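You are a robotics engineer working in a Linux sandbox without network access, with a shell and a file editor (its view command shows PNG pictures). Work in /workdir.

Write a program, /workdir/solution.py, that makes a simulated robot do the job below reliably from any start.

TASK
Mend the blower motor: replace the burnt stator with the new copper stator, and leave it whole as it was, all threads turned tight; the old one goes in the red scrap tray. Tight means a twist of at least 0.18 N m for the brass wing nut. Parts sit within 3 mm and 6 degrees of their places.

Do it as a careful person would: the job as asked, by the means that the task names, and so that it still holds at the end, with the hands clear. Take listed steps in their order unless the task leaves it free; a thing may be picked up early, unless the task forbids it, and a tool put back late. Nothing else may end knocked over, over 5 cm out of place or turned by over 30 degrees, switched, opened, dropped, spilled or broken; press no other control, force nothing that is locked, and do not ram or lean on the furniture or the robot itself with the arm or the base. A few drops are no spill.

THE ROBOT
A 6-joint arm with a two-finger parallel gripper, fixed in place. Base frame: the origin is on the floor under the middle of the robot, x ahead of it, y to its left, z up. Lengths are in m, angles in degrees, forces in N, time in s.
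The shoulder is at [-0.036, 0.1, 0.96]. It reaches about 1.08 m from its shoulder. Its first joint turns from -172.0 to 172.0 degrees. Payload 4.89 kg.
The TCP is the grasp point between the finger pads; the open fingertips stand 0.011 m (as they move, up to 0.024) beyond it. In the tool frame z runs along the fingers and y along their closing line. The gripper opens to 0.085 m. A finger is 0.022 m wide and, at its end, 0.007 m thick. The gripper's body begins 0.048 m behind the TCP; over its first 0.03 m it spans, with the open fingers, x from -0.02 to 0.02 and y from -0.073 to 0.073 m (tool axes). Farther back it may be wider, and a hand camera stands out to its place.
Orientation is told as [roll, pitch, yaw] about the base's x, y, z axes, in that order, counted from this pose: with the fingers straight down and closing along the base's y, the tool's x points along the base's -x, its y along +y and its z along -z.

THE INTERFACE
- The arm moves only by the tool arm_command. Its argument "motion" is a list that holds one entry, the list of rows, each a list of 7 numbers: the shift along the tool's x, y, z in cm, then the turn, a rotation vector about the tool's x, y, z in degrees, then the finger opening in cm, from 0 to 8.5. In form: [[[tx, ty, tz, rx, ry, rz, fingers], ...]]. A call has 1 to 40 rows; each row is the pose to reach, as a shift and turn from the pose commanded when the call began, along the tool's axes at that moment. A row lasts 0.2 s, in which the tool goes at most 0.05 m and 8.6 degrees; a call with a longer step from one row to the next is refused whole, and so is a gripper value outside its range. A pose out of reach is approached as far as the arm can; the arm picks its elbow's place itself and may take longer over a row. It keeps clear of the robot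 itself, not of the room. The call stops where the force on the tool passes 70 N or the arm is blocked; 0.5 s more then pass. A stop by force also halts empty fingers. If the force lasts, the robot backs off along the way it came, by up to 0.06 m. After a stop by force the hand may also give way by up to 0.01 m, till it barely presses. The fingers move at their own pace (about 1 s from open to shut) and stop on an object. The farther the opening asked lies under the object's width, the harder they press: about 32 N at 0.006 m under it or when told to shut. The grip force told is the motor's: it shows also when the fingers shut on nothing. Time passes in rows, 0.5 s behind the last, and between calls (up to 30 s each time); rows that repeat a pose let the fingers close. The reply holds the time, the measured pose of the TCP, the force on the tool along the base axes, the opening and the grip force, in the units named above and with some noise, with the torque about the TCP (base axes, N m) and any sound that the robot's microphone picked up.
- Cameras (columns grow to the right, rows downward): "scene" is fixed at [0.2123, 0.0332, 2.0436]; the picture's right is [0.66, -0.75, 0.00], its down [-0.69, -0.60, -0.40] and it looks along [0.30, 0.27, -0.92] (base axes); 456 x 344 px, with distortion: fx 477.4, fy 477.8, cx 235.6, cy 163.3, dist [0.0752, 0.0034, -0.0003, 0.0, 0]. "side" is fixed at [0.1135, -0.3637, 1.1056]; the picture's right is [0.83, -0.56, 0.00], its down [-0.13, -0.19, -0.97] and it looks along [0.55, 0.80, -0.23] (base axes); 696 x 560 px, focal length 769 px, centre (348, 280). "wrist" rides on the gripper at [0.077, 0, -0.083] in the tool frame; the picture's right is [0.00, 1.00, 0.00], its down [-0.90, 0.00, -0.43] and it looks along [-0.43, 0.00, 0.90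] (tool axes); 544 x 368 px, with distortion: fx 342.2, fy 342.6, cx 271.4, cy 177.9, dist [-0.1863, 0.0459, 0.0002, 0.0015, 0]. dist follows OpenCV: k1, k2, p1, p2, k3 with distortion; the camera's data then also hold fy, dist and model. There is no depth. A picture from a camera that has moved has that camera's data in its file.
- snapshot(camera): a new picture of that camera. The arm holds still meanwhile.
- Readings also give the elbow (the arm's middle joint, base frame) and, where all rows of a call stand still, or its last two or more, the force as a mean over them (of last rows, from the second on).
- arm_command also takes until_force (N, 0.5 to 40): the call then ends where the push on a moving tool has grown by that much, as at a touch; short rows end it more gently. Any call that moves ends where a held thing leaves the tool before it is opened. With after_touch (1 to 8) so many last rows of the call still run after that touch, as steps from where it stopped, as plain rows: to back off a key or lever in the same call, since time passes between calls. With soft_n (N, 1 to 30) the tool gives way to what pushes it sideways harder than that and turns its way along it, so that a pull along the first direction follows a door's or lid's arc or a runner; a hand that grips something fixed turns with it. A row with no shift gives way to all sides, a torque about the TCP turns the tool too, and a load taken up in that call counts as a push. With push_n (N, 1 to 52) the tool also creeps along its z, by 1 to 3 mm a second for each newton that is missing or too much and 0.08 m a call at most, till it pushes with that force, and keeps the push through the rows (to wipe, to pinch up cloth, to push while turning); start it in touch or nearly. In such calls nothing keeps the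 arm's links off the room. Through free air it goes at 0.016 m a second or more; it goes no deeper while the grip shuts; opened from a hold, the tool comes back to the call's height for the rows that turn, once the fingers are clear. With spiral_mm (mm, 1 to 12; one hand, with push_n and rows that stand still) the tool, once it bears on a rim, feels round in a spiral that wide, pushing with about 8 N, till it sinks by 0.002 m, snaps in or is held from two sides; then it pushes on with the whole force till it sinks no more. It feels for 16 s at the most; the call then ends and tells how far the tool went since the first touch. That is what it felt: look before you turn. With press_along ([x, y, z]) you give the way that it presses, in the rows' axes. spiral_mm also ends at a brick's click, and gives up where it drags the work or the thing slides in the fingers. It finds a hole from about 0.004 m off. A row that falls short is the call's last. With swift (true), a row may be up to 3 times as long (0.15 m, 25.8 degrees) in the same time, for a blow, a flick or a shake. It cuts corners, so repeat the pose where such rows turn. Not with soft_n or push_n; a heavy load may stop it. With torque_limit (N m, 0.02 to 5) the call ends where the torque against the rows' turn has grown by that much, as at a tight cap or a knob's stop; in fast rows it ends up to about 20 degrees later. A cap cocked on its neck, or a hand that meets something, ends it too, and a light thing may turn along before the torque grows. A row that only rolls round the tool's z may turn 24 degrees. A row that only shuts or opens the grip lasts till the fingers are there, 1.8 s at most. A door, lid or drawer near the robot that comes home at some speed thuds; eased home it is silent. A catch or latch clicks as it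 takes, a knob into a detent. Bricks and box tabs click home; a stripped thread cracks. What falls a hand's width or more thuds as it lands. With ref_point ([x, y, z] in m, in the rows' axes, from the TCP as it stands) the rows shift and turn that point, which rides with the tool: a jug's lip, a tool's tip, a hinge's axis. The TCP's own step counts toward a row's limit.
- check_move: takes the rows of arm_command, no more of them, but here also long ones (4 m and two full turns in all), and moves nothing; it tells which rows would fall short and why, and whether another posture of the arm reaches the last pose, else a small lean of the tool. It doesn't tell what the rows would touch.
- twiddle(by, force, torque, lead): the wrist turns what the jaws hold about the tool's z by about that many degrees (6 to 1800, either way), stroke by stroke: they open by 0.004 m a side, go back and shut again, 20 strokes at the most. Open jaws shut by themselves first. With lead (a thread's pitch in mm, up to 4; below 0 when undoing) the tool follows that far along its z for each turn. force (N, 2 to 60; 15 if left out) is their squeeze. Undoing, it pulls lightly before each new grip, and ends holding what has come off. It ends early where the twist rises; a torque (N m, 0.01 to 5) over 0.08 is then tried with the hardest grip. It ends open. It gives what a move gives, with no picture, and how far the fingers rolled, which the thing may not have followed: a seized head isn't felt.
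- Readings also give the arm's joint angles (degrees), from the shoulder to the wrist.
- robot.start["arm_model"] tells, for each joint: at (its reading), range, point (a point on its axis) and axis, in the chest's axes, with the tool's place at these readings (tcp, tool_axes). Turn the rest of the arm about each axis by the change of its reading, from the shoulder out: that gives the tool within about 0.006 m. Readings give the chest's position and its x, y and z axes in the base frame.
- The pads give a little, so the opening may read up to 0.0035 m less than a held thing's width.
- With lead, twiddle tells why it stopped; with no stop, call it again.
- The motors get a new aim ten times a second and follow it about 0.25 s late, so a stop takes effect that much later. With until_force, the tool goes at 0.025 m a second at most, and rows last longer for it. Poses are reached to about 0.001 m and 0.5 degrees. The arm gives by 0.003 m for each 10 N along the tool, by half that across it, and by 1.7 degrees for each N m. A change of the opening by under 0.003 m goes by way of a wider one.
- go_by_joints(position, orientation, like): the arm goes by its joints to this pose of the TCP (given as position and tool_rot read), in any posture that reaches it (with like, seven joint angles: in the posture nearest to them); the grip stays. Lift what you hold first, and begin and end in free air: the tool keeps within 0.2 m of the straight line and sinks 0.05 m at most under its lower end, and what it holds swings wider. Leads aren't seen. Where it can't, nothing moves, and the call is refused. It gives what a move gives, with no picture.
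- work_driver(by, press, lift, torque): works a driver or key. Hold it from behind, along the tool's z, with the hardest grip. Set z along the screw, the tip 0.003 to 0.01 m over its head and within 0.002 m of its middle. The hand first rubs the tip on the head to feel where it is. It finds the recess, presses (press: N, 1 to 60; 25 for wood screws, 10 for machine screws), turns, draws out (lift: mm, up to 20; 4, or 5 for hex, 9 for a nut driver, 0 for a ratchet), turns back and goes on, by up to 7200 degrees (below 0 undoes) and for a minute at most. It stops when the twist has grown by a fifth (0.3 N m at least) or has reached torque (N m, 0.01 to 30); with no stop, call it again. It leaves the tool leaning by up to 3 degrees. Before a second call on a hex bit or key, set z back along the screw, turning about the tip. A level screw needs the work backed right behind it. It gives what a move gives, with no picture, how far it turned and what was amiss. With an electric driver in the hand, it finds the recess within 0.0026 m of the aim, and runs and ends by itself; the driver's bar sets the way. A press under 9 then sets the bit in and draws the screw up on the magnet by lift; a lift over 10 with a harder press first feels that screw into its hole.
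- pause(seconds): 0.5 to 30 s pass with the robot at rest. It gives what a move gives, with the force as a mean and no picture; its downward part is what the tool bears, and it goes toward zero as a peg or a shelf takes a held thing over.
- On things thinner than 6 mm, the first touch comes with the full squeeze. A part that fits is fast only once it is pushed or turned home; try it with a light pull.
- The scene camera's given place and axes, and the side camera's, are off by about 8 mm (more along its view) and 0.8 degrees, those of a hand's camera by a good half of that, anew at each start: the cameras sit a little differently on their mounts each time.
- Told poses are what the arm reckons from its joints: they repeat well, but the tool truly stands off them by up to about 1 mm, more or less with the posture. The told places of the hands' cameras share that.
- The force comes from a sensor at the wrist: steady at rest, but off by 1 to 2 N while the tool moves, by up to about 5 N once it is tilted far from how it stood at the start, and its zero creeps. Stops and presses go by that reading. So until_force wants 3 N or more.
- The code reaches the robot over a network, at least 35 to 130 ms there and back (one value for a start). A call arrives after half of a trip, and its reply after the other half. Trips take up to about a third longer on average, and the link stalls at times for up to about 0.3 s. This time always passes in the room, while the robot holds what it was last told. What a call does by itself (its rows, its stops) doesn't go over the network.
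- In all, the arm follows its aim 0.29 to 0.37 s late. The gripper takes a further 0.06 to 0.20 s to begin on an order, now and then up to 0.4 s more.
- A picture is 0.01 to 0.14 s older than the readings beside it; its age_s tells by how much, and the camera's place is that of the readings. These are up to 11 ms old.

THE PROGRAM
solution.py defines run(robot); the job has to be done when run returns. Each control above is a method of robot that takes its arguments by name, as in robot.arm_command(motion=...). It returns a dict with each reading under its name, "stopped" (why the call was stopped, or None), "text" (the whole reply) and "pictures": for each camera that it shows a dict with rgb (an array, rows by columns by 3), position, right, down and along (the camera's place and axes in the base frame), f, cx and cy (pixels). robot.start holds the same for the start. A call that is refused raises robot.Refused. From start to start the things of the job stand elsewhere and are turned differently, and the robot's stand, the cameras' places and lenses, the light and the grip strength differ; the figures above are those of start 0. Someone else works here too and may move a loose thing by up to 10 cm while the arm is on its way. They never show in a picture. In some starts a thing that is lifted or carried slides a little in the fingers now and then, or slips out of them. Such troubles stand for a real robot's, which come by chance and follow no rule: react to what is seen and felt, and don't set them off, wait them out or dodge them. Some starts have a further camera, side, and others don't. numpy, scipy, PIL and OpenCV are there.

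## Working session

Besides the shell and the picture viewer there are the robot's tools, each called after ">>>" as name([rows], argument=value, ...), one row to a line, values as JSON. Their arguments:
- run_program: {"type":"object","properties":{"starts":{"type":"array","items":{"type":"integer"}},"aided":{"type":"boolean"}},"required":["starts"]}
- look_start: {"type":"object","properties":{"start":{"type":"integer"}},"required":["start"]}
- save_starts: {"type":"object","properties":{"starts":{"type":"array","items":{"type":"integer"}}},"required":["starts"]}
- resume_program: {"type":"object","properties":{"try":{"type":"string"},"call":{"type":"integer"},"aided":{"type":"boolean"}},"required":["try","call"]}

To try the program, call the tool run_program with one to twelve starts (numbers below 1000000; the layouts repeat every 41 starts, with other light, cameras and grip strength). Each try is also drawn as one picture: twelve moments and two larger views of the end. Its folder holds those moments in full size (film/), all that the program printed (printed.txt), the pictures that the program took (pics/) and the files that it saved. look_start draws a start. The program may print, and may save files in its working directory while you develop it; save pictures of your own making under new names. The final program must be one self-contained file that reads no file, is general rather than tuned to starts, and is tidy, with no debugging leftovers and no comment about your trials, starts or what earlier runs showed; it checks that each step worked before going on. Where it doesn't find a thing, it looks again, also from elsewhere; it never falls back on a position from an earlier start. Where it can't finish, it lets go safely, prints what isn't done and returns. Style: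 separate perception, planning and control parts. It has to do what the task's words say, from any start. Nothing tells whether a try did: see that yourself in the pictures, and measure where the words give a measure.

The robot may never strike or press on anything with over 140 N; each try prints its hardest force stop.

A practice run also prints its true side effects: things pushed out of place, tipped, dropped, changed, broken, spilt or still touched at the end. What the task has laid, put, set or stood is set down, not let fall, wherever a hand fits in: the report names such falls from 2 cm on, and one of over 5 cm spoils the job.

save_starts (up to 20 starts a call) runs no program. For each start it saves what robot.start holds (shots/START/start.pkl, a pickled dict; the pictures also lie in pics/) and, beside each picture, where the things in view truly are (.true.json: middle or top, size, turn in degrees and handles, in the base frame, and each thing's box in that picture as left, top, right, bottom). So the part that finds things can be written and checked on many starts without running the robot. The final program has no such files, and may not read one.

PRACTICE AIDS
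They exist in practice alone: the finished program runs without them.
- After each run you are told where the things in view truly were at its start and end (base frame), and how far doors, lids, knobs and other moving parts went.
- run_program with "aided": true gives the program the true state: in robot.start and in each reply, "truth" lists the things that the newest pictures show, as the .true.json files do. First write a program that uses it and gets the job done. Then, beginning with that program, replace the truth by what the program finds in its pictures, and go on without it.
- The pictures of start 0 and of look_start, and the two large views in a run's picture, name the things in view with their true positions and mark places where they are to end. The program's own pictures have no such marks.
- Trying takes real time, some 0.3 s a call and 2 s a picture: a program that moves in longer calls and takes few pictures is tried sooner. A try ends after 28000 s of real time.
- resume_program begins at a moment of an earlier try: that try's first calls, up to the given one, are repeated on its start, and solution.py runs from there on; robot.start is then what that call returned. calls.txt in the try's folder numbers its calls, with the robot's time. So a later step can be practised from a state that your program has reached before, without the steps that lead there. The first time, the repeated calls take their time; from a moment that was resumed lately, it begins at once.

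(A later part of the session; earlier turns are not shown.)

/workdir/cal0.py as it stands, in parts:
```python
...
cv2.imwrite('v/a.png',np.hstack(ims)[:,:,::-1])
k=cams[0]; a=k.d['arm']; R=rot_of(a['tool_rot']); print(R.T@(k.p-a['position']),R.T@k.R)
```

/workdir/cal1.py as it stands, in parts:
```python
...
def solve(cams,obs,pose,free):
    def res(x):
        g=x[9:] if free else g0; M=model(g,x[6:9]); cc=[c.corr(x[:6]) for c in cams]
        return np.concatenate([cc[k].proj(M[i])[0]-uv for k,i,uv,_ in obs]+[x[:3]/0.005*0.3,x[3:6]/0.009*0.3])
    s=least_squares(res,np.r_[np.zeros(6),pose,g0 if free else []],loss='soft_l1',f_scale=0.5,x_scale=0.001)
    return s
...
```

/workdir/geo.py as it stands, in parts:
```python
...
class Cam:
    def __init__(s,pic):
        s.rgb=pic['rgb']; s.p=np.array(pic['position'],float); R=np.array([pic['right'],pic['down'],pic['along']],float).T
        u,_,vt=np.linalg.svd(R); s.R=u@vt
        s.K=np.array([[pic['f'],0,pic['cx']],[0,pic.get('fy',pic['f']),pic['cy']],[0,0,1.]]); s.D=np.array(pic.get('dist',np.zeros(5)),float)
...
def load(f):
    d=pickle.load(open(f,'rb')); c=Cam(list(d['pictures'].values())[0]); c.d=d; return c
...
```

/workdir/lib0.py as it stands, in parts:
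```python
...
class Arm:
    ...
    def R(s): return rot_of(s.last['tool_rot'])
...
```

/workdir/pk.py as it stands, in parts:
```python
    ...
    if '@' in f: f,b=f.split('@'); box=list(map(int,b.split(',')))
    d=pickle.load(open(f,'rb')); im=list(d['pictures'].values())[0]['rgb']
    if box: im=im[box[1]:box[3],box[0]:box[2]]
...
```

View /workdir/v/scene1.png

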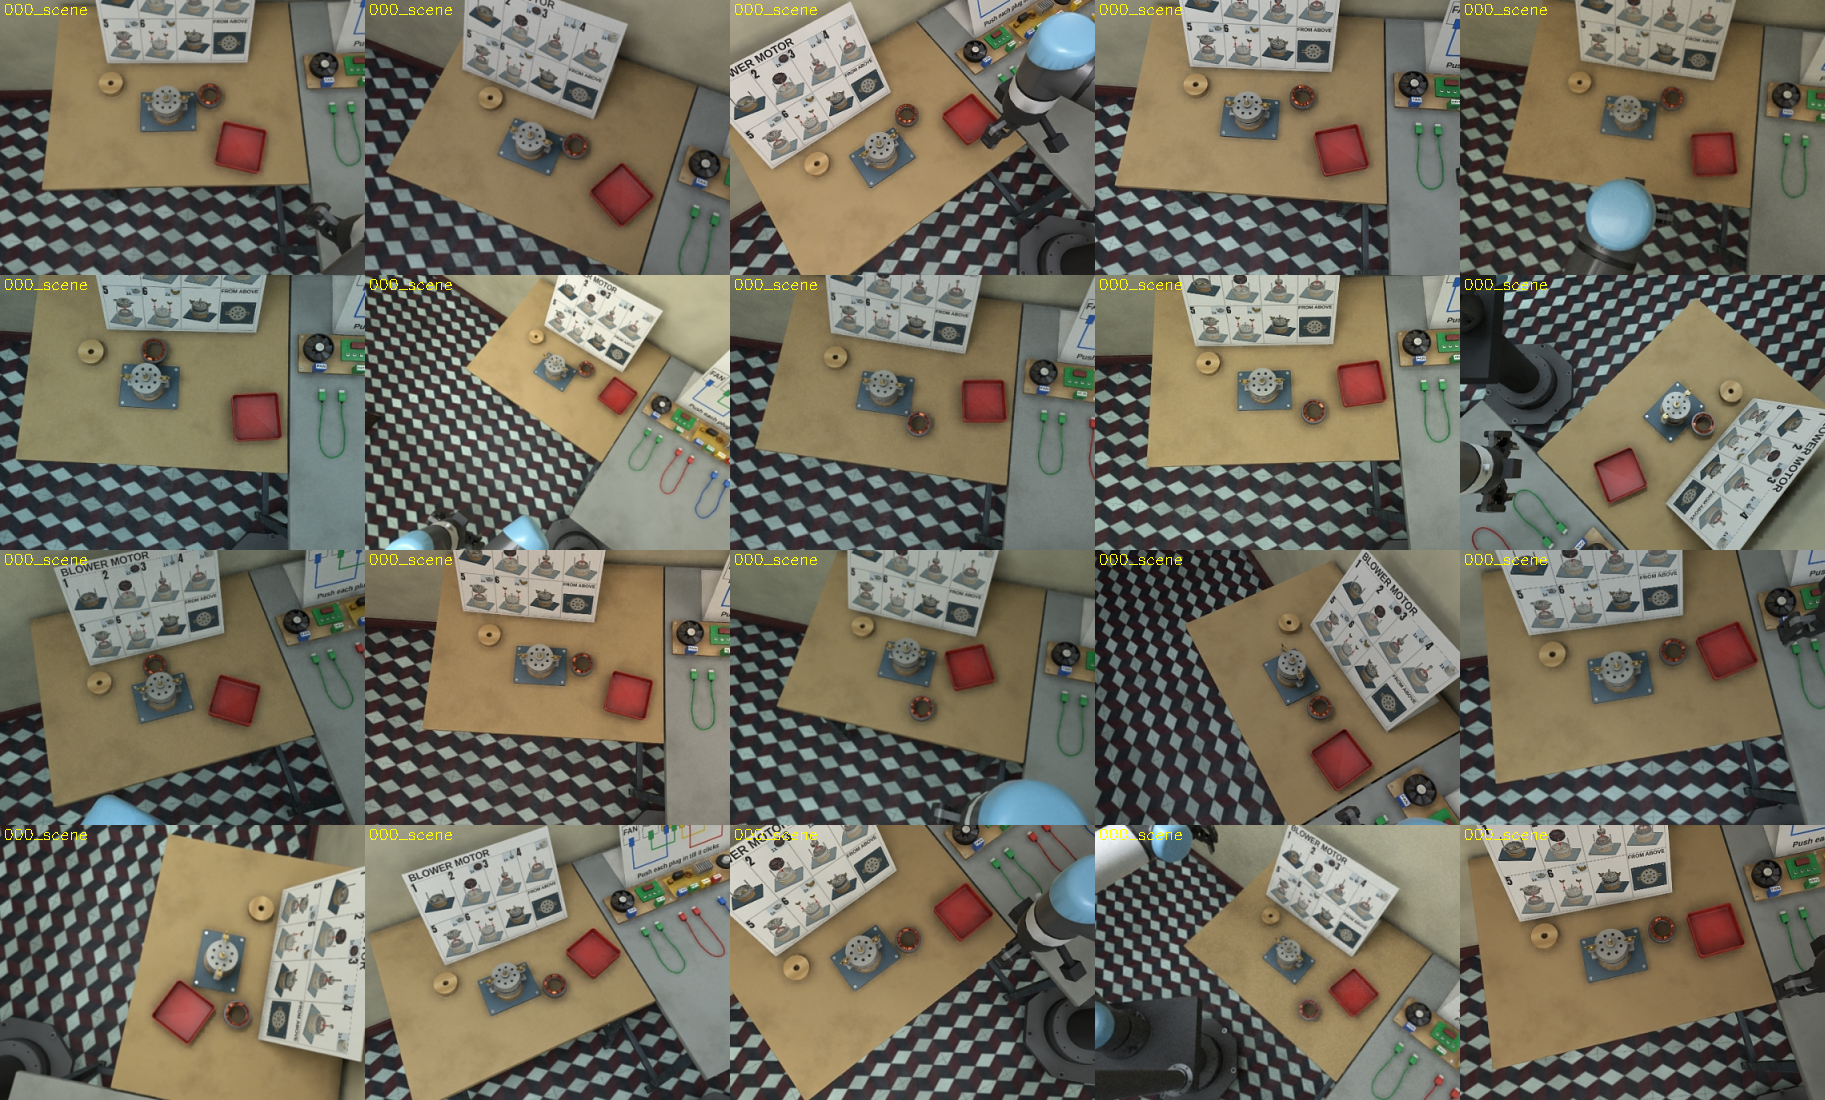

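```bash
mkdir -p /workdir/src && cd /workdir/src && cat > p1_shapes.py <<'E'
"""Mends the blower motor: nuts and end shield off, stators swapped, shield on, nuts tight.

The file has five parts: shapes, perception, planning, control and the job.
Lengths are in metres, angles in degrees, forces in newtons.
"""
import itertools
import math
from dataclasses import dataclass
from functools import lru_cache

import cv2
import numpy as np
from scipy.spatial.transform import Rotation

# ======================================================================================
# Shapes: poses, solids, and the dimensions of the motor's parts and of the hand
# ======================================================================================

X, Y, Z = np.eye(3)


def unit(vectors):
    return vectors / np.maximum(np.linalg.norm(vectors, axis=-1, keepdims=True), 1e-12)


def wrap(angle, period=360.0):
    return (angle + period / 2) % period - period / 2


def heading(vector):
    return math.degrees(math.atan2(vector[1], vector[0]))


def towards(angle):
    return np.array([math.cos(math.radians(angle)), math.sin(math.radians(angle)), 0.0])


def turn(vector):
    """The matrix of a rotation vector given in degrees."""
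    return cv2.Rodrigues(np.radians(np.asarray(vector, float)))[0]


def turn_vector(matrix):
    return Rotation.from_matrix(matrix).as_rotvec(degrees=True)


def swing(start, end):
    """The rotation vector of the shortest turn from one direction to another."""
    axis = np.cross(start, end)
    return unit(axis) * math.degrees(math.atan2(np.linalg.norm(axis), start @ end))


class Pose:
    def __init__(self, p=(0, 0, 0), R=np.eye(3)):
        self.p, self.R = np.array(p, float), np.array(R, float)

    @staticmethod
    def standing(p, yaw):
        return Pose(p, turn(yaw * Z))

    def __matmul__(self, other):
        if isinstance(other, Pose):
            return Pose(self @ other.p, self.R @ other.R)
        return np.asarray(other) @ self.R.T + self.p

    def local(self, points):
        return (points - self.p) @ self.R

    def shifted(self, shift):
        return Pose(self.p + shift, self.R)

    def raised(self, height):
        return self.shifted(height * Z)

    def turned(self, vector):
        return Pose(self.p, turn(vector) @ self.R)

    @property
    def inverse(self):
        return Pose(-self.p @ self.R, self.R.T)

    @property
    def axis(self):
        return self.R[:, 2]

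    @property
    def tilt(self):
        return math.degrees(math.acos(np.clip(self.R[2, 2], -1, 1)))

    @property
    def yaw(self):
        return heading(self.R[:, 0])


def circle(radius, z, centre=(0, 0), step=0.002):
    """Points on a level circle, with their tangents."""
    angles = np.linspace(0, 2 * np.pi, int(np.clip(2 * np.pi * radius / step, 12, 72)), False)
    cos, sin, zero = np.cos(angles), np.sin(angles), 0 * angles
    return np.c_[centre[0] + radius * cos, centre[1] + radius * sin, zero + z, -sin, cos, zero]


def segment(start, end, step=0.0015):
    """Points along a line, with their tangents."""
    count = int(np.clip(np.linalg.norm(end - start) / step, 2, 16))
    points = start + np.outer((np.arange(count) + 0.5) / count, end - start)
    return np.c_[points, np.tile(unit(end - start), (count, 1))]


class Drum:
    """An upright cylinder, hollow if it has a bore."""

    def __init__(self, radius, low, high, bore=0.0, centre=(0, 0)):
        self.radius, self.low, self.high, self.bore = radius, low, high, bore
        self.centre = np.array(centre, float)
        rims = [circle(r, z, centre) for r in (radius, bore) if r for z in (low, high)]
        self.edges = np.vstack(rims)
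        self.corners = np.vstack(rims[:2])[:, :3]

    def distance(self, points):
        r = np.hypot(points[..., 0] - self.centre[0], points[..., 1] - self.centre[1])
        side = np.maximum(r - self.radius, self.bore - r) if self.bore else r - self.radius
        return np.maximum(side, np.maximum(self.low - points[..., 2], points[..., 2] - self.high))

    def outline(self, eye):
        offset = eye[:2] - self.centre
        if np.linalg.norm(offset) <= self.radius:
            return self.edges
        spread = math.degrees(math.acos(self.radius / np.linalg.norm(offset)))
        feet = [np.r_[self.centre, 0] + self.radius * towards(heading(offset) + side * spread)
                for side in (-1, 1)]
        return np.vstack([self.edges] + [segment(foot + self.low * Z, foot + self.high * Z)
                                         for foot in feet])


class Slab:
    """A convex polygon in the plane of two axes, extruded along the third."""

    def __init__(self, polygon, first, second, low, high):
        normal = np.abs(np.cross(first, second))
        base = np.array(polygon) @ np.array([first, second])
        following = np.roll(base, -1, axis=0)
        self.corners = np.vstack([base + low * normal, base + high * normal])
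        outward = unit(np.cross(following - base, normal))
        outward *= np.sign(np.sum(outward * (base - base.mean(axis=0)), axis=1))[:, None]
        self.normals = np.vstack([outward, -normal, normal])
        self.offsets = np.r_[np.sum(outward * base, axis=1), -low, high]
        self.edges = np.vstack(
            [segment(a + level * normal, b + level * normal)
             for a, b in zip(base, following) for level in (low, high)]
            + [segment(a + low * normal, a + high * normal) for a in base])

    def distance(self, points):
        return (points @ self.normals.T - self.offsets).max(axis=-1)

    def outline(self, eye):
        return self.edges


def box(xs, ys, zs):
    return Slab([(xs[0], ys[0]), (xs[1], ys[0]), (xs[1], ys[1]), (xs[0], ys[1])], X, Y, *zs)


class Shape:
    """Solids, and round marks on them, in one frame."""

    def __init__(self, solids, marks=()):
        self.solids, self.marks = list(solids), list(marks)
        self.corners = np.vstack([solid.corners for solid in self.solids])
        self.middle = (self.corners.min(axis=0) + self.corners.max(axis=0)) / 2
        self.radius = np.linalg.norm(self.corners - self.middle, axis=1).max()

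    def distance(self, points):
        return np.min([solid.distance(points) for solid in self.solids], axis=0)

    def outline(self, eye):
        return np.vstack([solid.outline(eye) for solid in self.solids] + self.marks)


@dataclass
class Body:
    """A shape at a pose."""
    shape: Shape
    pose: Pose

    @property
    def middle(self):
        return self.pose @ self.shape.middle

    def distance(self, points):
        return self.shape.distance(self.pose.local(points))


# The motor's frame has its origin on the bench under the shaft, and x along the two studs.
PLATE_TOP = 0.008
HOUSING_TOP = 0.0595
STATOR_SEAT = 0.043
SHIELD_SEAT = 0.067
NUT_SEAT = 0.094
STUD_TOP = 0.106
SHAFT_TOP = 0.134
STUD_SPACING = 0.047
THREAD_LENGTH = 0.0048
THREAD_PITCH = 0.0008
SIDES = (1, -1)

# The frame of a loose part has its origin in the middle of its underside.
NUT_HUB = 0.009
NUT_HEIGHT = 0.017
WING_SPAN = 0.030
WING_THICKNESS = 0.0032
SHIELD_FACE = 0.027
SHIELD_HEIGHT = 0.039
BOSS_WIDTH = 0.022
VENT_RADIUS = 0.004
VENTS = np.array([0.025 * towards(22.5 + 45 * k) + SHIELD_FACE * Z for k in range(8)])
CORE_TOP = 0.031
CORE_WIDTH = 0.073
COIL_WIDTH = 0.062
STATOR_HEIGHT = 0.038
TRAY_HALF = 0.0625
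TRAY_FLOOR = 0.004
TRAY_RIM = 0.028

WING = [(0.0035, 0.008), (0.0075, 0.004), (0.015, 0.0115), (0.015, 0.0145), (0.0125, 0.017),
        (0.0105, 0.017)]
NUT = Shape([Drum(0.0065, 0, NUT_HUB, bore=0.0027)]
            + [Slab(WING, side * X, Z, -WING_THICKNESS / 2, WING_THICKNESS / 2) for side in SIDES])
SHIELD = Shape([Drum(0.0405, 0, SHIELD_FACE), Drum(BOSS_WIDTH / 2, SHIELD_FACE, SHIELD_HEIGHT),
                box((-0.057, 0.057), (-0.008, 0.008), (0.021, SHIELD_FACE))],
               [circle(VENT_RADIUS, SHIELD_FACE, vent) for vent in VENTS])
STATOR = Shape([Drum(CORE_WIDTH / 2, STATOR_HEIGHT - CORE_TOP, CORE_TOP, bore=0.0225),
                Drum(COIL_WIDTH / 2, 0, STATOR_HEIGHT, bore=0.024)])
TRAY = Shape([box((-TRAY_HALF, TRAY_HALF), (-TRAY_HALF, TRAY_HALF), (0, TRAY_FLOOR))]
             + [Slab([(0.06, -TRAY_HALF), (TRAY_HALF, -TRAY_HALF), (TRAY_HALF, TRAY_HALF),
                      (0.06, TRAY_HALF)], side * a, b, 0, TRAY_RIM)
                for side in SIDES for a, b in ((X, Y), (Y, X))])
SCREWS = np.array([(0.07 * a, 0.05 * b, 0.0092) for a in SIDES for b in SIDES])
BASE = Shape([box((-0.078, 0.078), (-0.058, 0.058), (0, PLATE_TOP)),
              Drum(0.042, PLATE_TOP, HOUSING_TOP), Drum(0.0215, HOUSING_TOP, 0.072),
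              Drum(0.004, 0.072, SHAFT_TOP), box((-0.055, 0.055), (-0.008, 0.008), (0.032, 0.042))]
             + [Drum(0.0025, 0.042, STUD_TOP, centre=(side * STUD_SPACING, 0)) for side in SIDES],
             [circle(0.0042, screw[2], screw) for screw in SCREWS])

FINGER_HALF = 0.011
PALM = 0.048
WIDEST = 0.085


def fingertip(opening):
    """How far the fingertips stand beyond the TCP: they swing forward as they close."""
    return math.sqrt(0.0575 ** 2 - (0.037 - (WIDEST - opening) / 2) ** 2) - 0.033


@lru_cache(maxsize=None)
def hand_shape(opening):
    """Fingers, linkage, body and camera, in the tool frame."""
    inner, tip = opening / 2, fingertip(opening)
    pad = [(inner, tip), (inner + 0.007, tip), (inner + 0.008, tip - 0.038), (inner, tip - 0.038)]
    back = [(inner + 0.007, tip - 0.012), (inner + 0.014, tip - 0.018),
            (inner + 0.018, tip - 0.04), (inner + 0.007, tip - 0.04)]
    link = [(inner + 0.002, tip - 0.038), (inner + 0.026, tip - 0.038),
            (0.064 + opening / 9, -0.066), (0.06, -0.095), (0.008, -0.095), (0.008, -0.075)]
    solids = [Slab(polygon, side * Y, Z, -half, half) for side in SIDES
              for polygon, half in ((pad, FINGER_HALF), (back, FINGER_HALF), (link, 0.02))]
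    return Shape(solids + [box((-0.02, 0.02), (-0.03, 0.03), (-0.08, -PALM)),
                           Drum(0.042, -0.2, -0.075),
                           box((-0.062, -0.03), (-0.02, 0.02), (-0.115, -0.075)),
                           box((0.04, 0.105), (-0.024, 0.024), (-0.12, -0.09)),
                           box((0.06, 0.1), (-0.024, 0.024), (-0.1, -0.074))])
E
cat > ../dev.py <<'E'
import sys,pickle,glob,time
sys.path.insert(0,'/workdir')
exec(''.join(open(f).read() for f in sorted(glob.glob('/workdir/src/p[0-9]_*.py'))))
np.set_printoptions(precision=4,suppress=True,linewidth=170)
def draw(view,bodies,scale=3,crop=None,blockers=(),col=(0,255,0),plain=False):
    pts=[]
    for b in bodies:
        P,_=visible_outline(view,b,blockers); pts.append(view.project(b.pose@P))
    pts=np.vstack(pts) if pts else np.zeros((0,2))
    if crop is None: crop=(0,0,view.rgb.shape[1],view.rgb.shape[0])
    elif np.isscalar(crop):
        c=np.clip(view.project(bodies[0].middle),crop,np.array(view.rgb.shape[1::-1])-crop).astype(int); crop=(c[0]-crop,c[1]-crop,c[0]+crop,c[1]+crop)
    im=cv2.resize(view.rgb[crop[1]:crop[3],crop[0]:crop[2]],None,fx=scale,fy=scale,interpolation=cv2.INTER_CUBIC)
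    if not plain:
      for p in pts: cv2.circle(im,tuple(np.round(((p-crop[:2]+0.5)*scale-0.5)*16).astype(int)),12 if scale>2 else 6,col,-1,cv2.LINE_AA,4)
    return im
def label(im,t): cv2.putText(im,t,(3,13),0,0.45,(255,255,0),1); return im
def save(name,ims,cols):
    H=max(i.shape[0] for i in ims); W=max(i.shape[1] for i in ims); cols=min(cols,len(ims))
    S=np.zeros((H*((len(ims)+cols-1)//cols),W*cols,3),np.uint8)
    for k,i in enumerate(ims): S[k//cols*H:k//cols*H+i.shape[0],k%cols*W:k%cols*W+i.shape[1]]=i if i.ndim==3 else i[...,None]
    cv2.imwrite(name,S[:,:,::-1])
def oldview(f,mount=np.zeros(6)):
    d=pickle.load(open(f,'rb')); a=d['arm']
    hand=Body(hand_shape(round(a['width'],3)),Pose(a['position'],Rotation.from_euler('xyz',a['tool_rot'],degrees=True).as_matrix()@np.diag([-1,1,-1.])))
    name,pic=list(d['pictures'].items())[0]
    v=View(pic,mount,hand if name=='wrist' else None); v.d=d; v.T={t['name']:t for t in d.get('truth',[])}; return v
E
cat > p2_perception.py <<'E'


# ======================================================================================
# Perception: cameras, colours, and the poses of things from their outlines
# ======================================================================================

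def sample(image, pixels):
    """Bilinear lookup at an array of pixel positions."""
    grid = np.asarray(pixels, np.float32)
    flat = grid.reshape(-1, grid.shape[-2], 2) if grid.ndim > 1 else grid[None, None]
    values = cv2.remap(image, flat, None, cv2.INTER_LINEAR)
    return values.reshape(grid.shape[:-1] + image.shape[2:])


def ramp(values, zero, one):
    return np.clip((values - zero) / (one - zero), 0, 1)


class View:
    """A picture with its camera; `mount` corrects the camera's told place and axes."""

    def __init__(self, picture, mount=np.zeros(6), hand=None):
        self.rgb = np.ascontiguousarray(picture["rgb"])
        self.focal = np.array([picture["f"], picture.get("fy", picture["f"])])
        self.centre = np.array([picture["cx"], picture["cy"]])
        self.distortion = np.array(picture.get("dist", np.zeros(5)), float)
        axes = np.array([picture["right"], picture["down"], picture["along"]]).T
        self.told = Pose(picture["position"], Rotation.from_matrix(axes).as_matrix())
        self.pose = self.mounted(mount)
        self.hand = hand
        self.open = np.ones(self.rgb.shape[:2], np.float32)
        self.open[[0, 1, -2, -1]] = self.open[:, [0, 1, -2, -1]] = 0
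        if hand is not None:
            fingers = Body(Shape(hand.shape.solids[:6]), hand.pose)
            self.open *= 1 - cv2.dilate(self.silhouette(fingers), np.ones((5, 5)))
        smooth = cv2.GaussianBlur(self.rgb.astype(np.float32), (0, 0), 0.7)
        self.logs = np.log(smooth + 12)

    def mounted(self, mount):
        return self.told @ Pose(mount[:3], turn(mount[3:]))

    def project(self, points, pose=None):
        local = (pose or self.pose).local(points)
        depth = np.maximum(local[..., 2], 1e-3)
        x, y = np.clip(local[..., 0] / depth, -1.4, 1.4), np.clip(local[..., 1] / depth, -1.4, 1.4)
        k1, k2, p1, p2, k3 = self.distortion
        r = x * x + y * y
        gain = 1 + r * (k1 + r * (k2 + r * k3))
        bent = np.stack([x * gain + 2 * p1 * x * y + p2 * (r + 2 * x * x),
                         y * gain + 2 * p2 * x * y + p1 * (r + 2 * y * y)], axis=-1)
        return bent * self.focal + self.centre

    def rays(self, pixels):
        bent = ((np.asarray(pixels, float) - self.centre) / self.focal).reshape(-1, 1, 2)
        flat = cv2.undistortPointsIter(bent, np.eye(3), self.distortion, None, None, (1, 12, 0))
        return unit(np.c_[flat[:, 0], np.ones(len(flat))]) @ self.pose.R.T

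    def on_level(self, pixels, z):
        rays = self.rays(pixels)
        return self.pose.p + rays * ((z - self.pose.p[2]) / np.minimum(rays[:, 2], -1e-3))[:, None]

    def scale(self, point):
        """Pixels per metre at a point."""
        return self.focal[0] / np.linalg.norm(point - self.pose.p)

    def silhouette(self, body):
        mask = np.zeros(self.rgb.shape[:2], np.uint8)
        for solid in body.shape.solids:
            pixels = self.project(body.pose @ np.vstack([solid.corners, solid.edges[:, :3]]))
            cv2.fillConvexPoly(mask, cv2.convexHull(np.int32(pixels * 8)), 1, shift=3)
        return mask


def hidden(view, points, bodies):
    """Which points lie behind one of the bodies."""
    steps = np.r_[np.geomspace(0.0007, 0.02, 12), np.arange(0.023, 0.16, 0.003)]
    probes = points[:, None] + unit(view.pose.p - points)[:, None] * steps[:, None]
    result = np.zeros(len(points), bool)
    for body in bodies:
        near = np.linalg.norm(probes - body.middle, axis=-1) < body.shape.radius
        inside = np.zeros(near.shape, bool)
        inside[near] = body.distance(probes[near]) < -0.0001
        result |= inside.any(axis=1)
    return result


def visible_outline(view, body, others=()):
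    """The body's edge points in sight (own frame), and the edges' normals in the picture."""
    outline = body.shape.outline(body.pose.local(view.pose.p))
    outline = outline[sample(view.open, view.project(body.pose @ outline[:, :3])) > 0.5]
    outline = outline[~hidden(view, body.pose @ outline[:, :3], [body, *others])]
    points = outline[:, :3]
    along = unit(view.project(body.pose @ (points + 0.0003 * outline[:, 3:]))
                 - view.project(body.pose @ points))
    return points, np.c_[-along[:, 1], along[:, 0]]
E
cd ..; cat > t1.py <<'E'
exec(open('dev.py').read())
mount=np.array([-0.00386,-0.00431,0.0025,-0.4166,0.3619,0.185])
M=Pose.standing([0.6795,0.43006,0.735],-89.95)
ims=[]
sh=Body(SHIELD,M.raised(SHIELD_SEAT)); nuts=[Body(NUT,M@Pose([s*STUD_SPACING,0,NUT_SEAT])) for s in SIDES]; base=Body(BASE,M)
for f in ('cal0','cal6'):
    v=oldview(f'runs/008_start0/{f}.pkl',mount); B=[sh,base]+nuts
    ims.append(draw(v,B,3,140,B))
v=oldview('runs/012_start0/e.pkl',mount); B=[Body(STATOR,M.raised(STATOR_SEAT)),base]; ims.append(draw(v,B,3,140,B))
v=oldview('runs/012_start0/f.pkl',mount); ims.append(draw(v,B,3,140,B))
save('v/a.png',ims,2)
ims=[]
for f in ('runs/008_start0/cal0.pkl','runs/006_start0/d.pkl','runs/012_start0/c.pkl'):
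    v=oldview(f,mount); im=v.rgb.copy(); im[...,1]=np.where(v.open>0.5,im[...,1],im[...,1]+70); ims.append(im)
save('v/b.png',ims,3)
E
python3 t1.py
```

```text
(no output)
```

View /workdir/v/a.png

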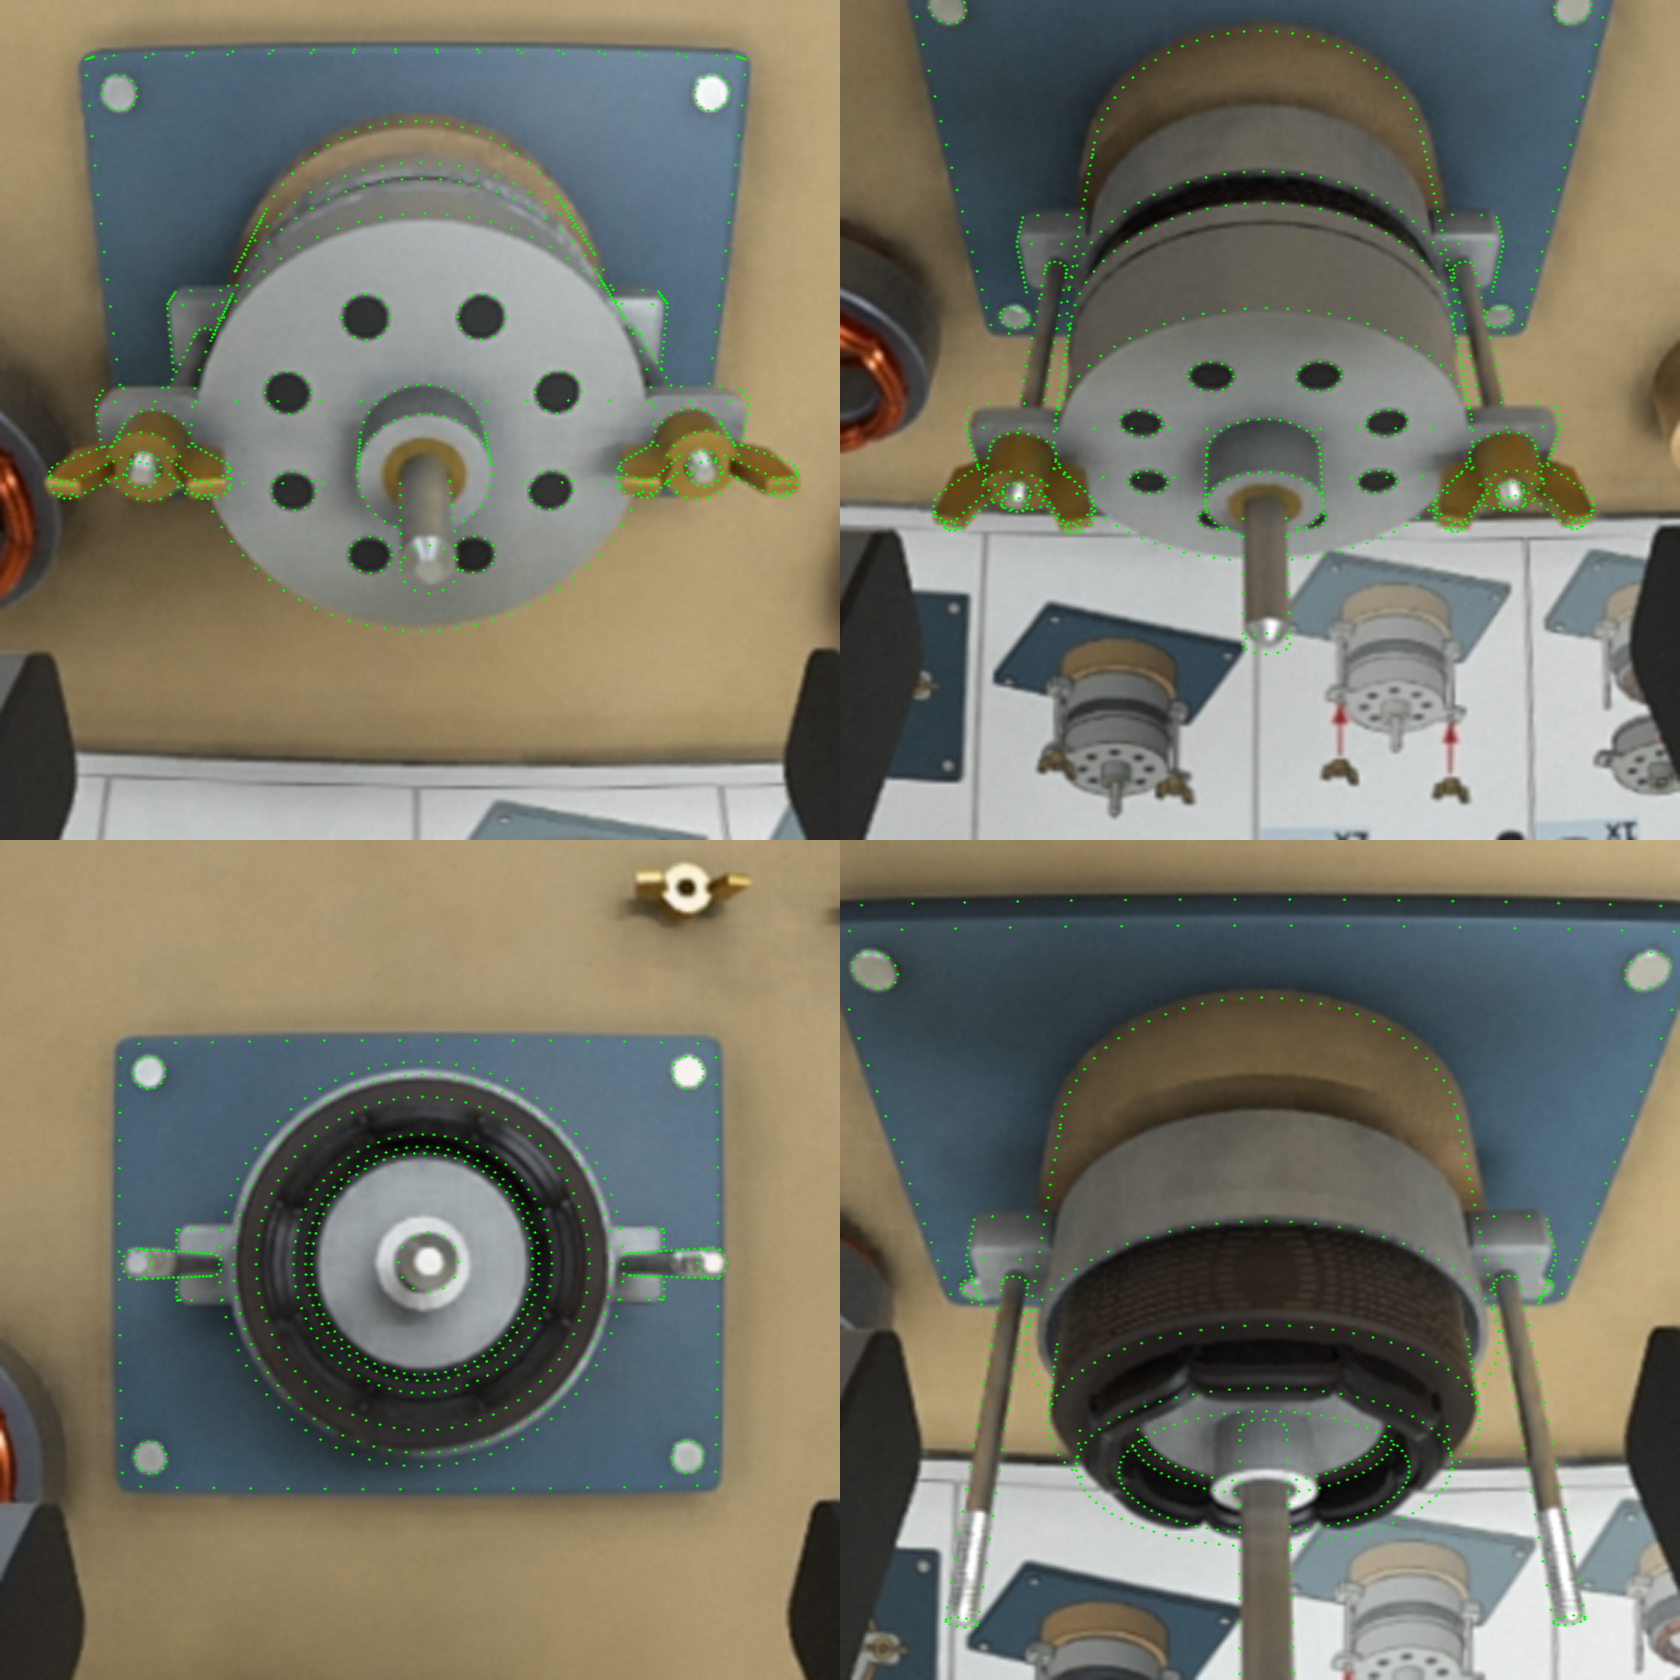

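View /workdir/v/b.png

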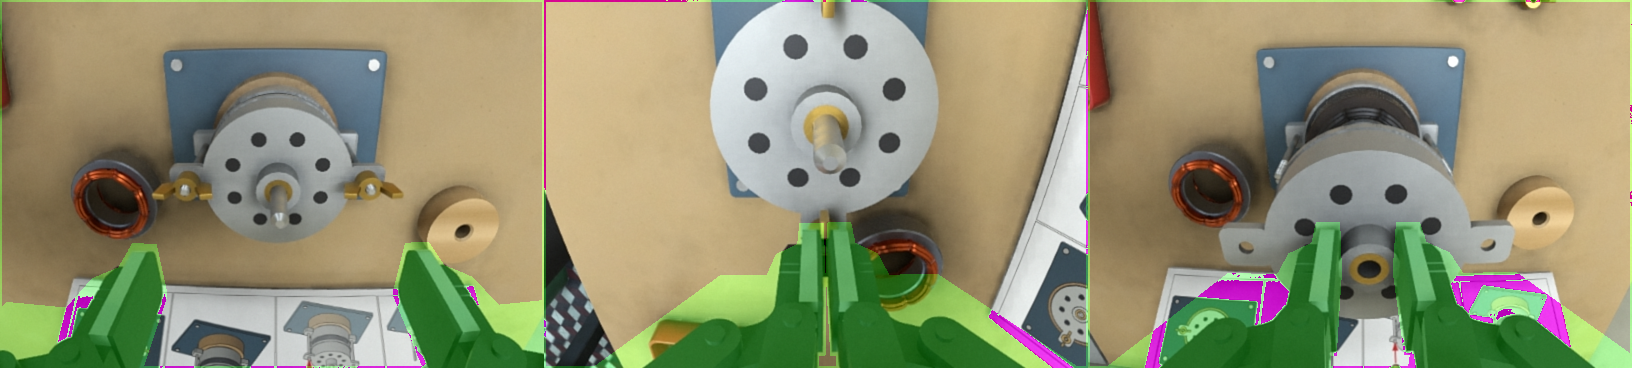

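```bash
cd /workdir && python3 - <<'E'
import re
s=open('src/p1_shapes.py').read()
s=s.replace("box((-0.078, 0.078), (-0.058, 0.058), (0, PLATE_TOP))","box((-0.0795, 0.0795), (-0.0595, 0.0595), (0, PLATE_TOP))")
s=s.replace("Drum(0.0405, 0, SHIELD_FACE)","Drum(0.0402, 0, SHIELD_FACE)")
s=s.replace("Drum(0.042, PLATE_TOP, HOUSING_TOP), Drum(0.0215, HOUSING_TOP, 0.072),","Drum(0.044, PLATE_TOP, 0.028), Drum(0.0402, 0.028, HOUSING_TOP),\n              Drum(0.0215, HOUSING_TOP, 0.072), Drum(0.0075, 0.072, 0.083),")
open('src/p1_shapes.py','w').write(s)
s=open('src/p2_perception.py').read()
s=s.replace("""        smooth = cv2.GaussianBlur(self.rgb.astype(np.float32), (0, 0), 0.7)
        self.logs = np.log(smooth + 12)
""","""        self.smooth = cv2.GaussianBlur(self.rgb.astype(np.float32), (0, 0), 0.7)
        self.contrast = self.smooth @ OPPONENT
        self.tones = Tones(self.smooth, self.open)
""")
s=s.replace('''class View:''','''OPPONENT = np.float32([[0.4, 1.0, 0.5], [0.4, -1.0, 0.5], [0.2, 0.0, -1.0]])


class Tones:
    """How well each pixel fits each material, judged against the bench's own colour."""

    def __init__(self, rgb, usable):
        logs = np.log(rgb + 6)
        red, blue, light = logs[..., 0] - logs[..., 1], logs[..., 2] - logs[..., 1], logs[..., 1]
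        tan = (usable > 0) & (abs(red - 0.15) < 0.16) & (abs(blue + 0.42) < 0.2) & (light > 4)
        base = [np.median(c[tan]) if tan.sum() > 500 else usual
                for c, usual in ((red, 0.15), (blue, -0.4), (light, 4.9))]
        red, blue, light = red - base[0], blue - base[1], light - base[2]
        self.light = light
        self.bench = (ramp(abs(red - 0.02), 0.16, 0.08) * ramp(abs(blue + 0.03), 0.22, 0.12)
                      * ramp(light, -1.1, -0.7))
        self.plate = ramp(red, -0.22, -0.34) * ramp(blue, 0.35, 0.5) * ramp(light, 0.3, 0)
        self.steel = (ramp(red, -0.34, -0.26) * ramp(red, 0.02, -0.05) * ramp(blue, 0.1, 0.22)
                      * ramp(light, -0.9, -0.5))
        self.brass = ramp(blue, -0.14, -0.34) * ramp(red, 0.36, 0.24)
        self.copper = ramp(red, 0.22, 0.45) * ramp(blue, 0.15, -0.05)
        self.red = ramp(red, 0.4, 0.65) * ramp(blue, 0.1, 0.25)
        self.burnt = ramp(light, -0.65, -1.05) * ramp(red, 0.3, 0.15) * ramp(blue, -0.1, 0.08)


class View:''')
s+='''

def edge_offsets(view, pixels, normals, reach):
    """For each outline pixel: how far along its normal the best edge lies, and its weight."""
    span = math.ceil(2 * reach) + 3
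    steps = np.arange(-span, span + 1) / 2
    profile = sample(view.contrast, pixels[:, None] + normals[:, None] * steps[:, None])
    slope = np.linalg.norm(profile[:, 2:] - profile[:, :-2], axis=-1)
    slope /= profile[..., 0].mean(axis=1, keepdims=True) + 30
    left, middle, right = slope[:, :-2], slope[:, 1:-1], slope[:, 2:]
    steps = steps[2:-2]
    strength = middle ** 2 / (middle ** 2 + 0.05 ** 2) * ((middle >= left) & (middle > right))
    best = np.argmax(np.sqrt(middle) * strength * np.exp(-(steps / reach) ** 2), axis=1)
    pick = np.arange(len(pixels)), best
    curve = np.minimum(left[pick] - 2 * middle[pick] + right[pick], -1e-6)
    return steps[best] + np.clip((left[pick] - right[pick]) / curve / 4, -0.5, 0.5), strength[pick]


def align(views, body, slack, others=(), reach=0.003, mount=None):
    """Moves a body until its outline lies on the pictures' edges.

    `slack` holds the expected errors of its pose (three shifts, three turns, base axes).
    With `mount`, the camera's mounting is fitted too.
    Returns the pose, the share of the outline that found an edge, and the mounting.
    """
    scales = np.r_[slack, [0.005, 0.005, 0.008, 0.5, 0.5, 0.5] if mount is not None else []]
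    state = np.zeros(len(scales))

    def unpack(values):
        values = values * scales
        pose = body.pose.shifted(values[:3]).turned(values[3:6])
        return pose, None if mount is None else mount + values[6:]

    def pixels_at(values, outlines):
        pose, fitted = unpack(values)
        return [view.project(pose @ points, None if fitted is None else view.mounted(fitted))
                for view, (points, _) in zip(views, outlines)]

    share = 0.0
    for stage, fraction in enumerate((1, 0.7, 0.5, 0.3, 0.2, 0.1)):
        pose, fitted = unpack(state)
        if fitted is not None:
            for view in views:
                view.pose = view.mounted(fitted)
        if stage % 2 == 0:
            outlines = [visible_outline(view, Body(body.shape, pose), others) for view in views]
        normals = np.vstack([normal for _, normal in outlines])
        if len(normals) < 12:
            return pose, 0.0, fitted
        pixels = pixels_at(state, outlines)
        reaches = [max(1.5, fraction * reach * view.scale(pose.p)) for view in views]
        found = [edge_offsets(view, at, normal, limit)
                 for view, at, (_, normal), limit in zip(views, pixels, outlines, reaches) if len(at)]
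        offsets, weights = (np.concatenate(part) for part in zip(*found))
        origin = np.vstack(pixels)
        slopes = np.array([np.sum((np.vstack(pixels_at(state + step, outlines)) - origin) * normals, 1)
                           for step in np.eye(len(state)) * 0.01]).T / 0.01
        change = np.zeros(len(state))
        for _ in range(4):
            misses = offsets - slopes @ change
            trust = 0.25 * weights / (1 + (misses / (0.4 * np.mean(reaches))) ** 2)
            change = np.linalg.solve((slopes.T * trust) @ slopes + np.eye(len(state)),
                                     (slopes.T * trust) @ offsets - state)
        state = state + change
        share = float(np.mean(weights * (abs(offsets - slopes @ change) < 1)))
    pose, fitted = unpack(state)
    return pose, share, fitted


def level_grid(centre, half, cell):
    steps = np.arange(-half, half + cell / 2, cell)
    xs, ys = np.meshgrid(centre[0] + steps, centre[1] + steps)
    return np.stack([xs, ys, np.full_like(xs, centre[2])], axis=-1)


def ring_mean(image, inner, outer):
    """The mean over a ring round each pixel; radii in pixels."""
    r = np.hypot(*np.mgrid[-int(outer):int(outer) + 1, -int(outer):int(outer) + 1])
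    kernel = ((r >= inner) & (r <= outer)).astype(np.float32)
    return cv2.filter2D(image, -1, kernel / kernel.sum(), borderType=cv2.BORDER_CONSTANT)


def peaks(score, spacing, floor, most):
    """Rows and columns of the highest local maxima."""
    size = 2 * int(spacing) + 1
    rows, columns = np.nonzero((score >= cv2.dilate(score, np.ones((size, size)))) & (score > floor))
    order = np.argsort(-score[rows, columns])[:most]
    return rows[order], columns[order]


def motor_hints(view, bench_z, cell=0.006):
    """Places where a steel drum stands on a blue plate on the bench, likeliest first."""
    grid = level_grid((0, 0, bench_z), 1.15, cell)
    low, high = view.project(grid), view.project(grid + NUT_SEAT * Z)
    plate = ring_mean(sample(view.tones.plate * view.open, low), 0.045 / cell, 0.08 / cell)
    steel = ring_mean(sample(view.tones.steel * view.open, high), 0, 0.038 / cell)
    bench = ring_mean(sample(view.tones.bench * view.open, low), 0.1 / cell, 0.15 / cell)
    return grid[peaks(np.minimum(plate, 0.45) * steel * bench ** 2, 0.08 / cell, 0.015, 3)]


def vent_rings(view, centre, half):
    """Poses of a shield whose ring of vents is seen near a point, the fullest ring first."""
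    cell = VENT_RADIUS / 5
    pixels = view.project(level_grid(centre, half, cell))
    light = sample(view.tones.light, pixels)
    darkness = ring_mean(light, 6.5, 8.5) - ring_mean(light, 0, 3.5)
    darkness *= ring_mean(sample(view.tones.steel * view.open, pixels), 7, 9) > 0.4
    rows, columns = peaks(darkness, 5, 0.35, 40)
    dots, rings = np.c_[columns, rows] * cell, {}
    gaps = np.linalg.norm(dots[:, None] - dots, axis=-1)
    spacing = np.linalg.norm(VENTS[1] - VENTS[0])
    for b in range(len(dots)):
        for a, c in itertools.permutations(np.nonzero(abs(gaps[b] / spacing - 1) < 0.4)[0], 2):
            first, second = dots[b] - dots[a], dots[c] - dots[b]
            if not 22 < wrap(heading(second) - heading(first)) < 72:
                continue
            pairs = {0: a, 1: b, 2: c}
            for k in (3, 7, 4, 6, 5):
                plane = np.c_[VENTS[:, :2], np.ones(8)]
                affine = np.linalg.lstsq(plane[list(pairs)], dots[list(pairs.values())], rcond=None)[0]
                misses = np.linalg.norm(dots - plane[k] @ affine, axis=1)
                if misses.min() < 0.2 * spacing and misses.argmin() not in pairs.values():
                    pairs[k] = misses.argmin()
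            if len(pairs) >= 5:
                rings[frozenset(pairs.values())] = pairs
    poses = []
    for pairs in sorted(rings.values(), key=len, reverse=True)[:4]:
        chosen = list(pairs.values())
        rays = view.rays(pixels[rows[chosen], columns[chosen]]) @ view.pose.R
        _, turns, shifts, _ = cv2.solvePnPGeneric(
            VENTS[list(pairs)] * (1, 1, 0), rays[:, :2] / rays[:, 2:], np.eye(3), None,
            flags=cv2.SOLVEPNP_IPPE)
        poses += [view.pose @ Pose(shift.ravel(), cv2.Rodrigues(vector)[0]) @ Pose(-SHIELD_FACE * Z)
                  for vector, shift in zip(turns, shifts) if np.isfinite(vector).all()]
    return poses


CLOSED_MOTOR = Shape(
    [BASE.solids[0], Drum(0.0402, SHIELD_SEAT, NUT_SEAT)],
    BASE.marks + [circle(VENT_RADIUS, NUT_SEAT, vent, 0.001) for vent in VENTS])
MOTOR_SLACK = np.array([0.006, 0.006, 0.006, 0, 0, 3])


def find_motor(view, hint):
    """The closed motor near a hint, with its x axis to the robot's right; None if not seen."""
    rim = np.array([(x, y, PLATE_TOP) for x in np.linspace(-0.072, 0.072, 9)
                    for y in np.linspace(-0.052, 0.052, 7)])
    best, best_share = None, 0.4
    for ring in vent_rings(view, hint + NUT_SEAT * Z, 0.15):
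        origin = ring @ (SHIELD_FACE * Z) - NUT_SEAT * Z
        poses = [Pose.standing(origin, ring.yaw + 45 * k) for k in range(4)]
        blue = [sample(view.tones.plate, view.project(pose @ rim)).mean() for pose in poses]
        if ring.tilt > 15 or max(blue) < 0.25:
            continue
        body = Body(CLOSED_MOTOR, poses[np.argmax(blue)])
        pose, share, _ = align([view], body, MOTOR_SLACK, [Body(BASE, body.pose)], 0.005)
        if share > best_share:
            best, best_share = pose, share
    if best is not None and best.R[:, 1] @ best.p < 0:
        best = best.turned(180 * Z)
    return best


def calibrate(views, motor):
    """The motor's pose and the hand camera's mounting, from views all round the motor."""
    mount = np.zeros(6)
    for reach in (0.012, 0.004, 0.0015):
        others = [Body(BASE, motor), Body(SHIELD, motor.raised(SHIELD_SEAT))]
        others += [Body(NUT, motor @ Pose((side * STUD_SPACING, 0, NUT_SEAT))) for side in SIDES]
        if reach > 0.01:
            motor, mount = rough_calibration(views, motor)
        else:
            motor, share, mount = align(views, Body(CLOSED_MOTOR, motor), MOTOR_SLACK, others,
                                        reach, mount)
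    return motor, mount, share
'''
open('src/p2_perception.py','w').write(s)
E
cat > t2.py <<'E'
exec(open('dev.py').read())
import json
ims=[]
for n in range(30):
    d=pickle.load(open(f'shots/{n}/start.pkl','rb')); v=View(d['pictures']['scene'])
    T={t['name']:t for t in json.load(open(f'shots/{n}/pics/000_scene.true.json'))['things']}
    t0=time.time(); h=motor_hints(v,0.735); c=[t for k,t in T.items() if 'shield' in k or 'rotor' in k][0]['centre']
    print(n,len(h),np.round((h[0][:2]-c[:2])*1000) if len(h) else None,end='; ')
print(time.time()-t0)
for f in sorted(glob.glob('runs/014_start*/[oc][03].pkl')+glob.glob('runs/016_start*/o.pkl')):
    v=oldview(f); t=v.T['motor end shield']; t0=time.time()
    m=find_motor(v,np.array([*t['centre'][:2],0.735])+0.02)
    print(f[5:],None if m is None else (np.round((m.p-[*t['centre'][:2],0.735])*1000,1),round(wrap(m.yaw-t['yaw']),1)),'%.1f'%(time.time()-t0))
for f in ('runs/016_start2/o.pkl','runs/014_start5/c0.pkl','runs/012_start0/e.pkl'):
    v=oldview(f); t=v.tones
    ims+=[v.rgb,np.uint8(np.dstack([t.red,t.bench,t.plate])*255),np.uint8(np.dstack([t.copper,t.brass,t.steel])*255),np.uint8(t.burnt*255)]
save('v/a.png',[cv2.resize(i,None,fx=0.8,fy=0.8) for i in ims],4)
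E
python3 t2.py
```

```text
0 1 [-12.  40.]; 1 1 [ 2. -2.]; 2 1 [ 12. -12.]; 3 1 [-2.  8.]; 4 1 [ 0. 14.]; 5 1 [-18.  -6.]; 6 1 [-4.  8.]; 7 1 [-24. -18.]; 8 1 [ 0. -4.]; 9 1 [-6. -4.]; 10 1 [ 6. 10.]; 11 1 [-24. -10.]; 12 1 [0. 8.]; 13 1 [-28.  10.]; 14 1 [ -2. -26.]; 15 1 [-4. 14.]; 16 1 [-6.  2.]; 17 1 [ 6. 16.]; 18 1 [ 0. -8.]; 19 1 [ 0. -4.]; 20 1 [ 2. -4.]; 21 1 [ -2. -14.]; 22 1 [4. 2.]; 23 1 [  6. -12.]; 24 1 [ -8. -12.]; 25 1 [ 18. -20.]; 26 1 [-8. 10.]; 27 1 [30. -2.]; 28 1 [-12. -14.]; 29 1 [10.  6.]; 0.06156659126281738
014_start10/c0.pkl None 0.0
014_start10/c3.pkl None 0.1
014_start10/o0.pkl None 0.0
014_start13/c0.pkl None 0.0
014_start13/c3.pkl None 0.0
014_start13/o0.pkl None 0.0
014_start17/c0.pkl None 0.0
014_start17/c3.pkl None 0.0
014_start17/o0.pkl None 0.0
014_start2/c0.pkl None 0.0
014_start2/c3.pkl None 0.1
014_start2/o0.pkl None 0.0
014_start5/c0.pkl None 0.0
014_start5/c3.pkl None 0.1
014_start5/o0.pkl None 0.0
014_start8/c0.pkl None 0.0
014_start8/c3.pkl None 0.0
014_start8/o0.pkl None 0.0
016_start10/o.pkl None 0.1
016_start13/o.pkl None 0.0
016_start17/o.pkl None 0.0
016_start19/o.pkl None 0.0
016_start2/o.pkl None 0.0
016_start22/o.pkl None 0.0
016_start25/o.pkl None 0.0
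016_start5/o.pkl None 0.0
```

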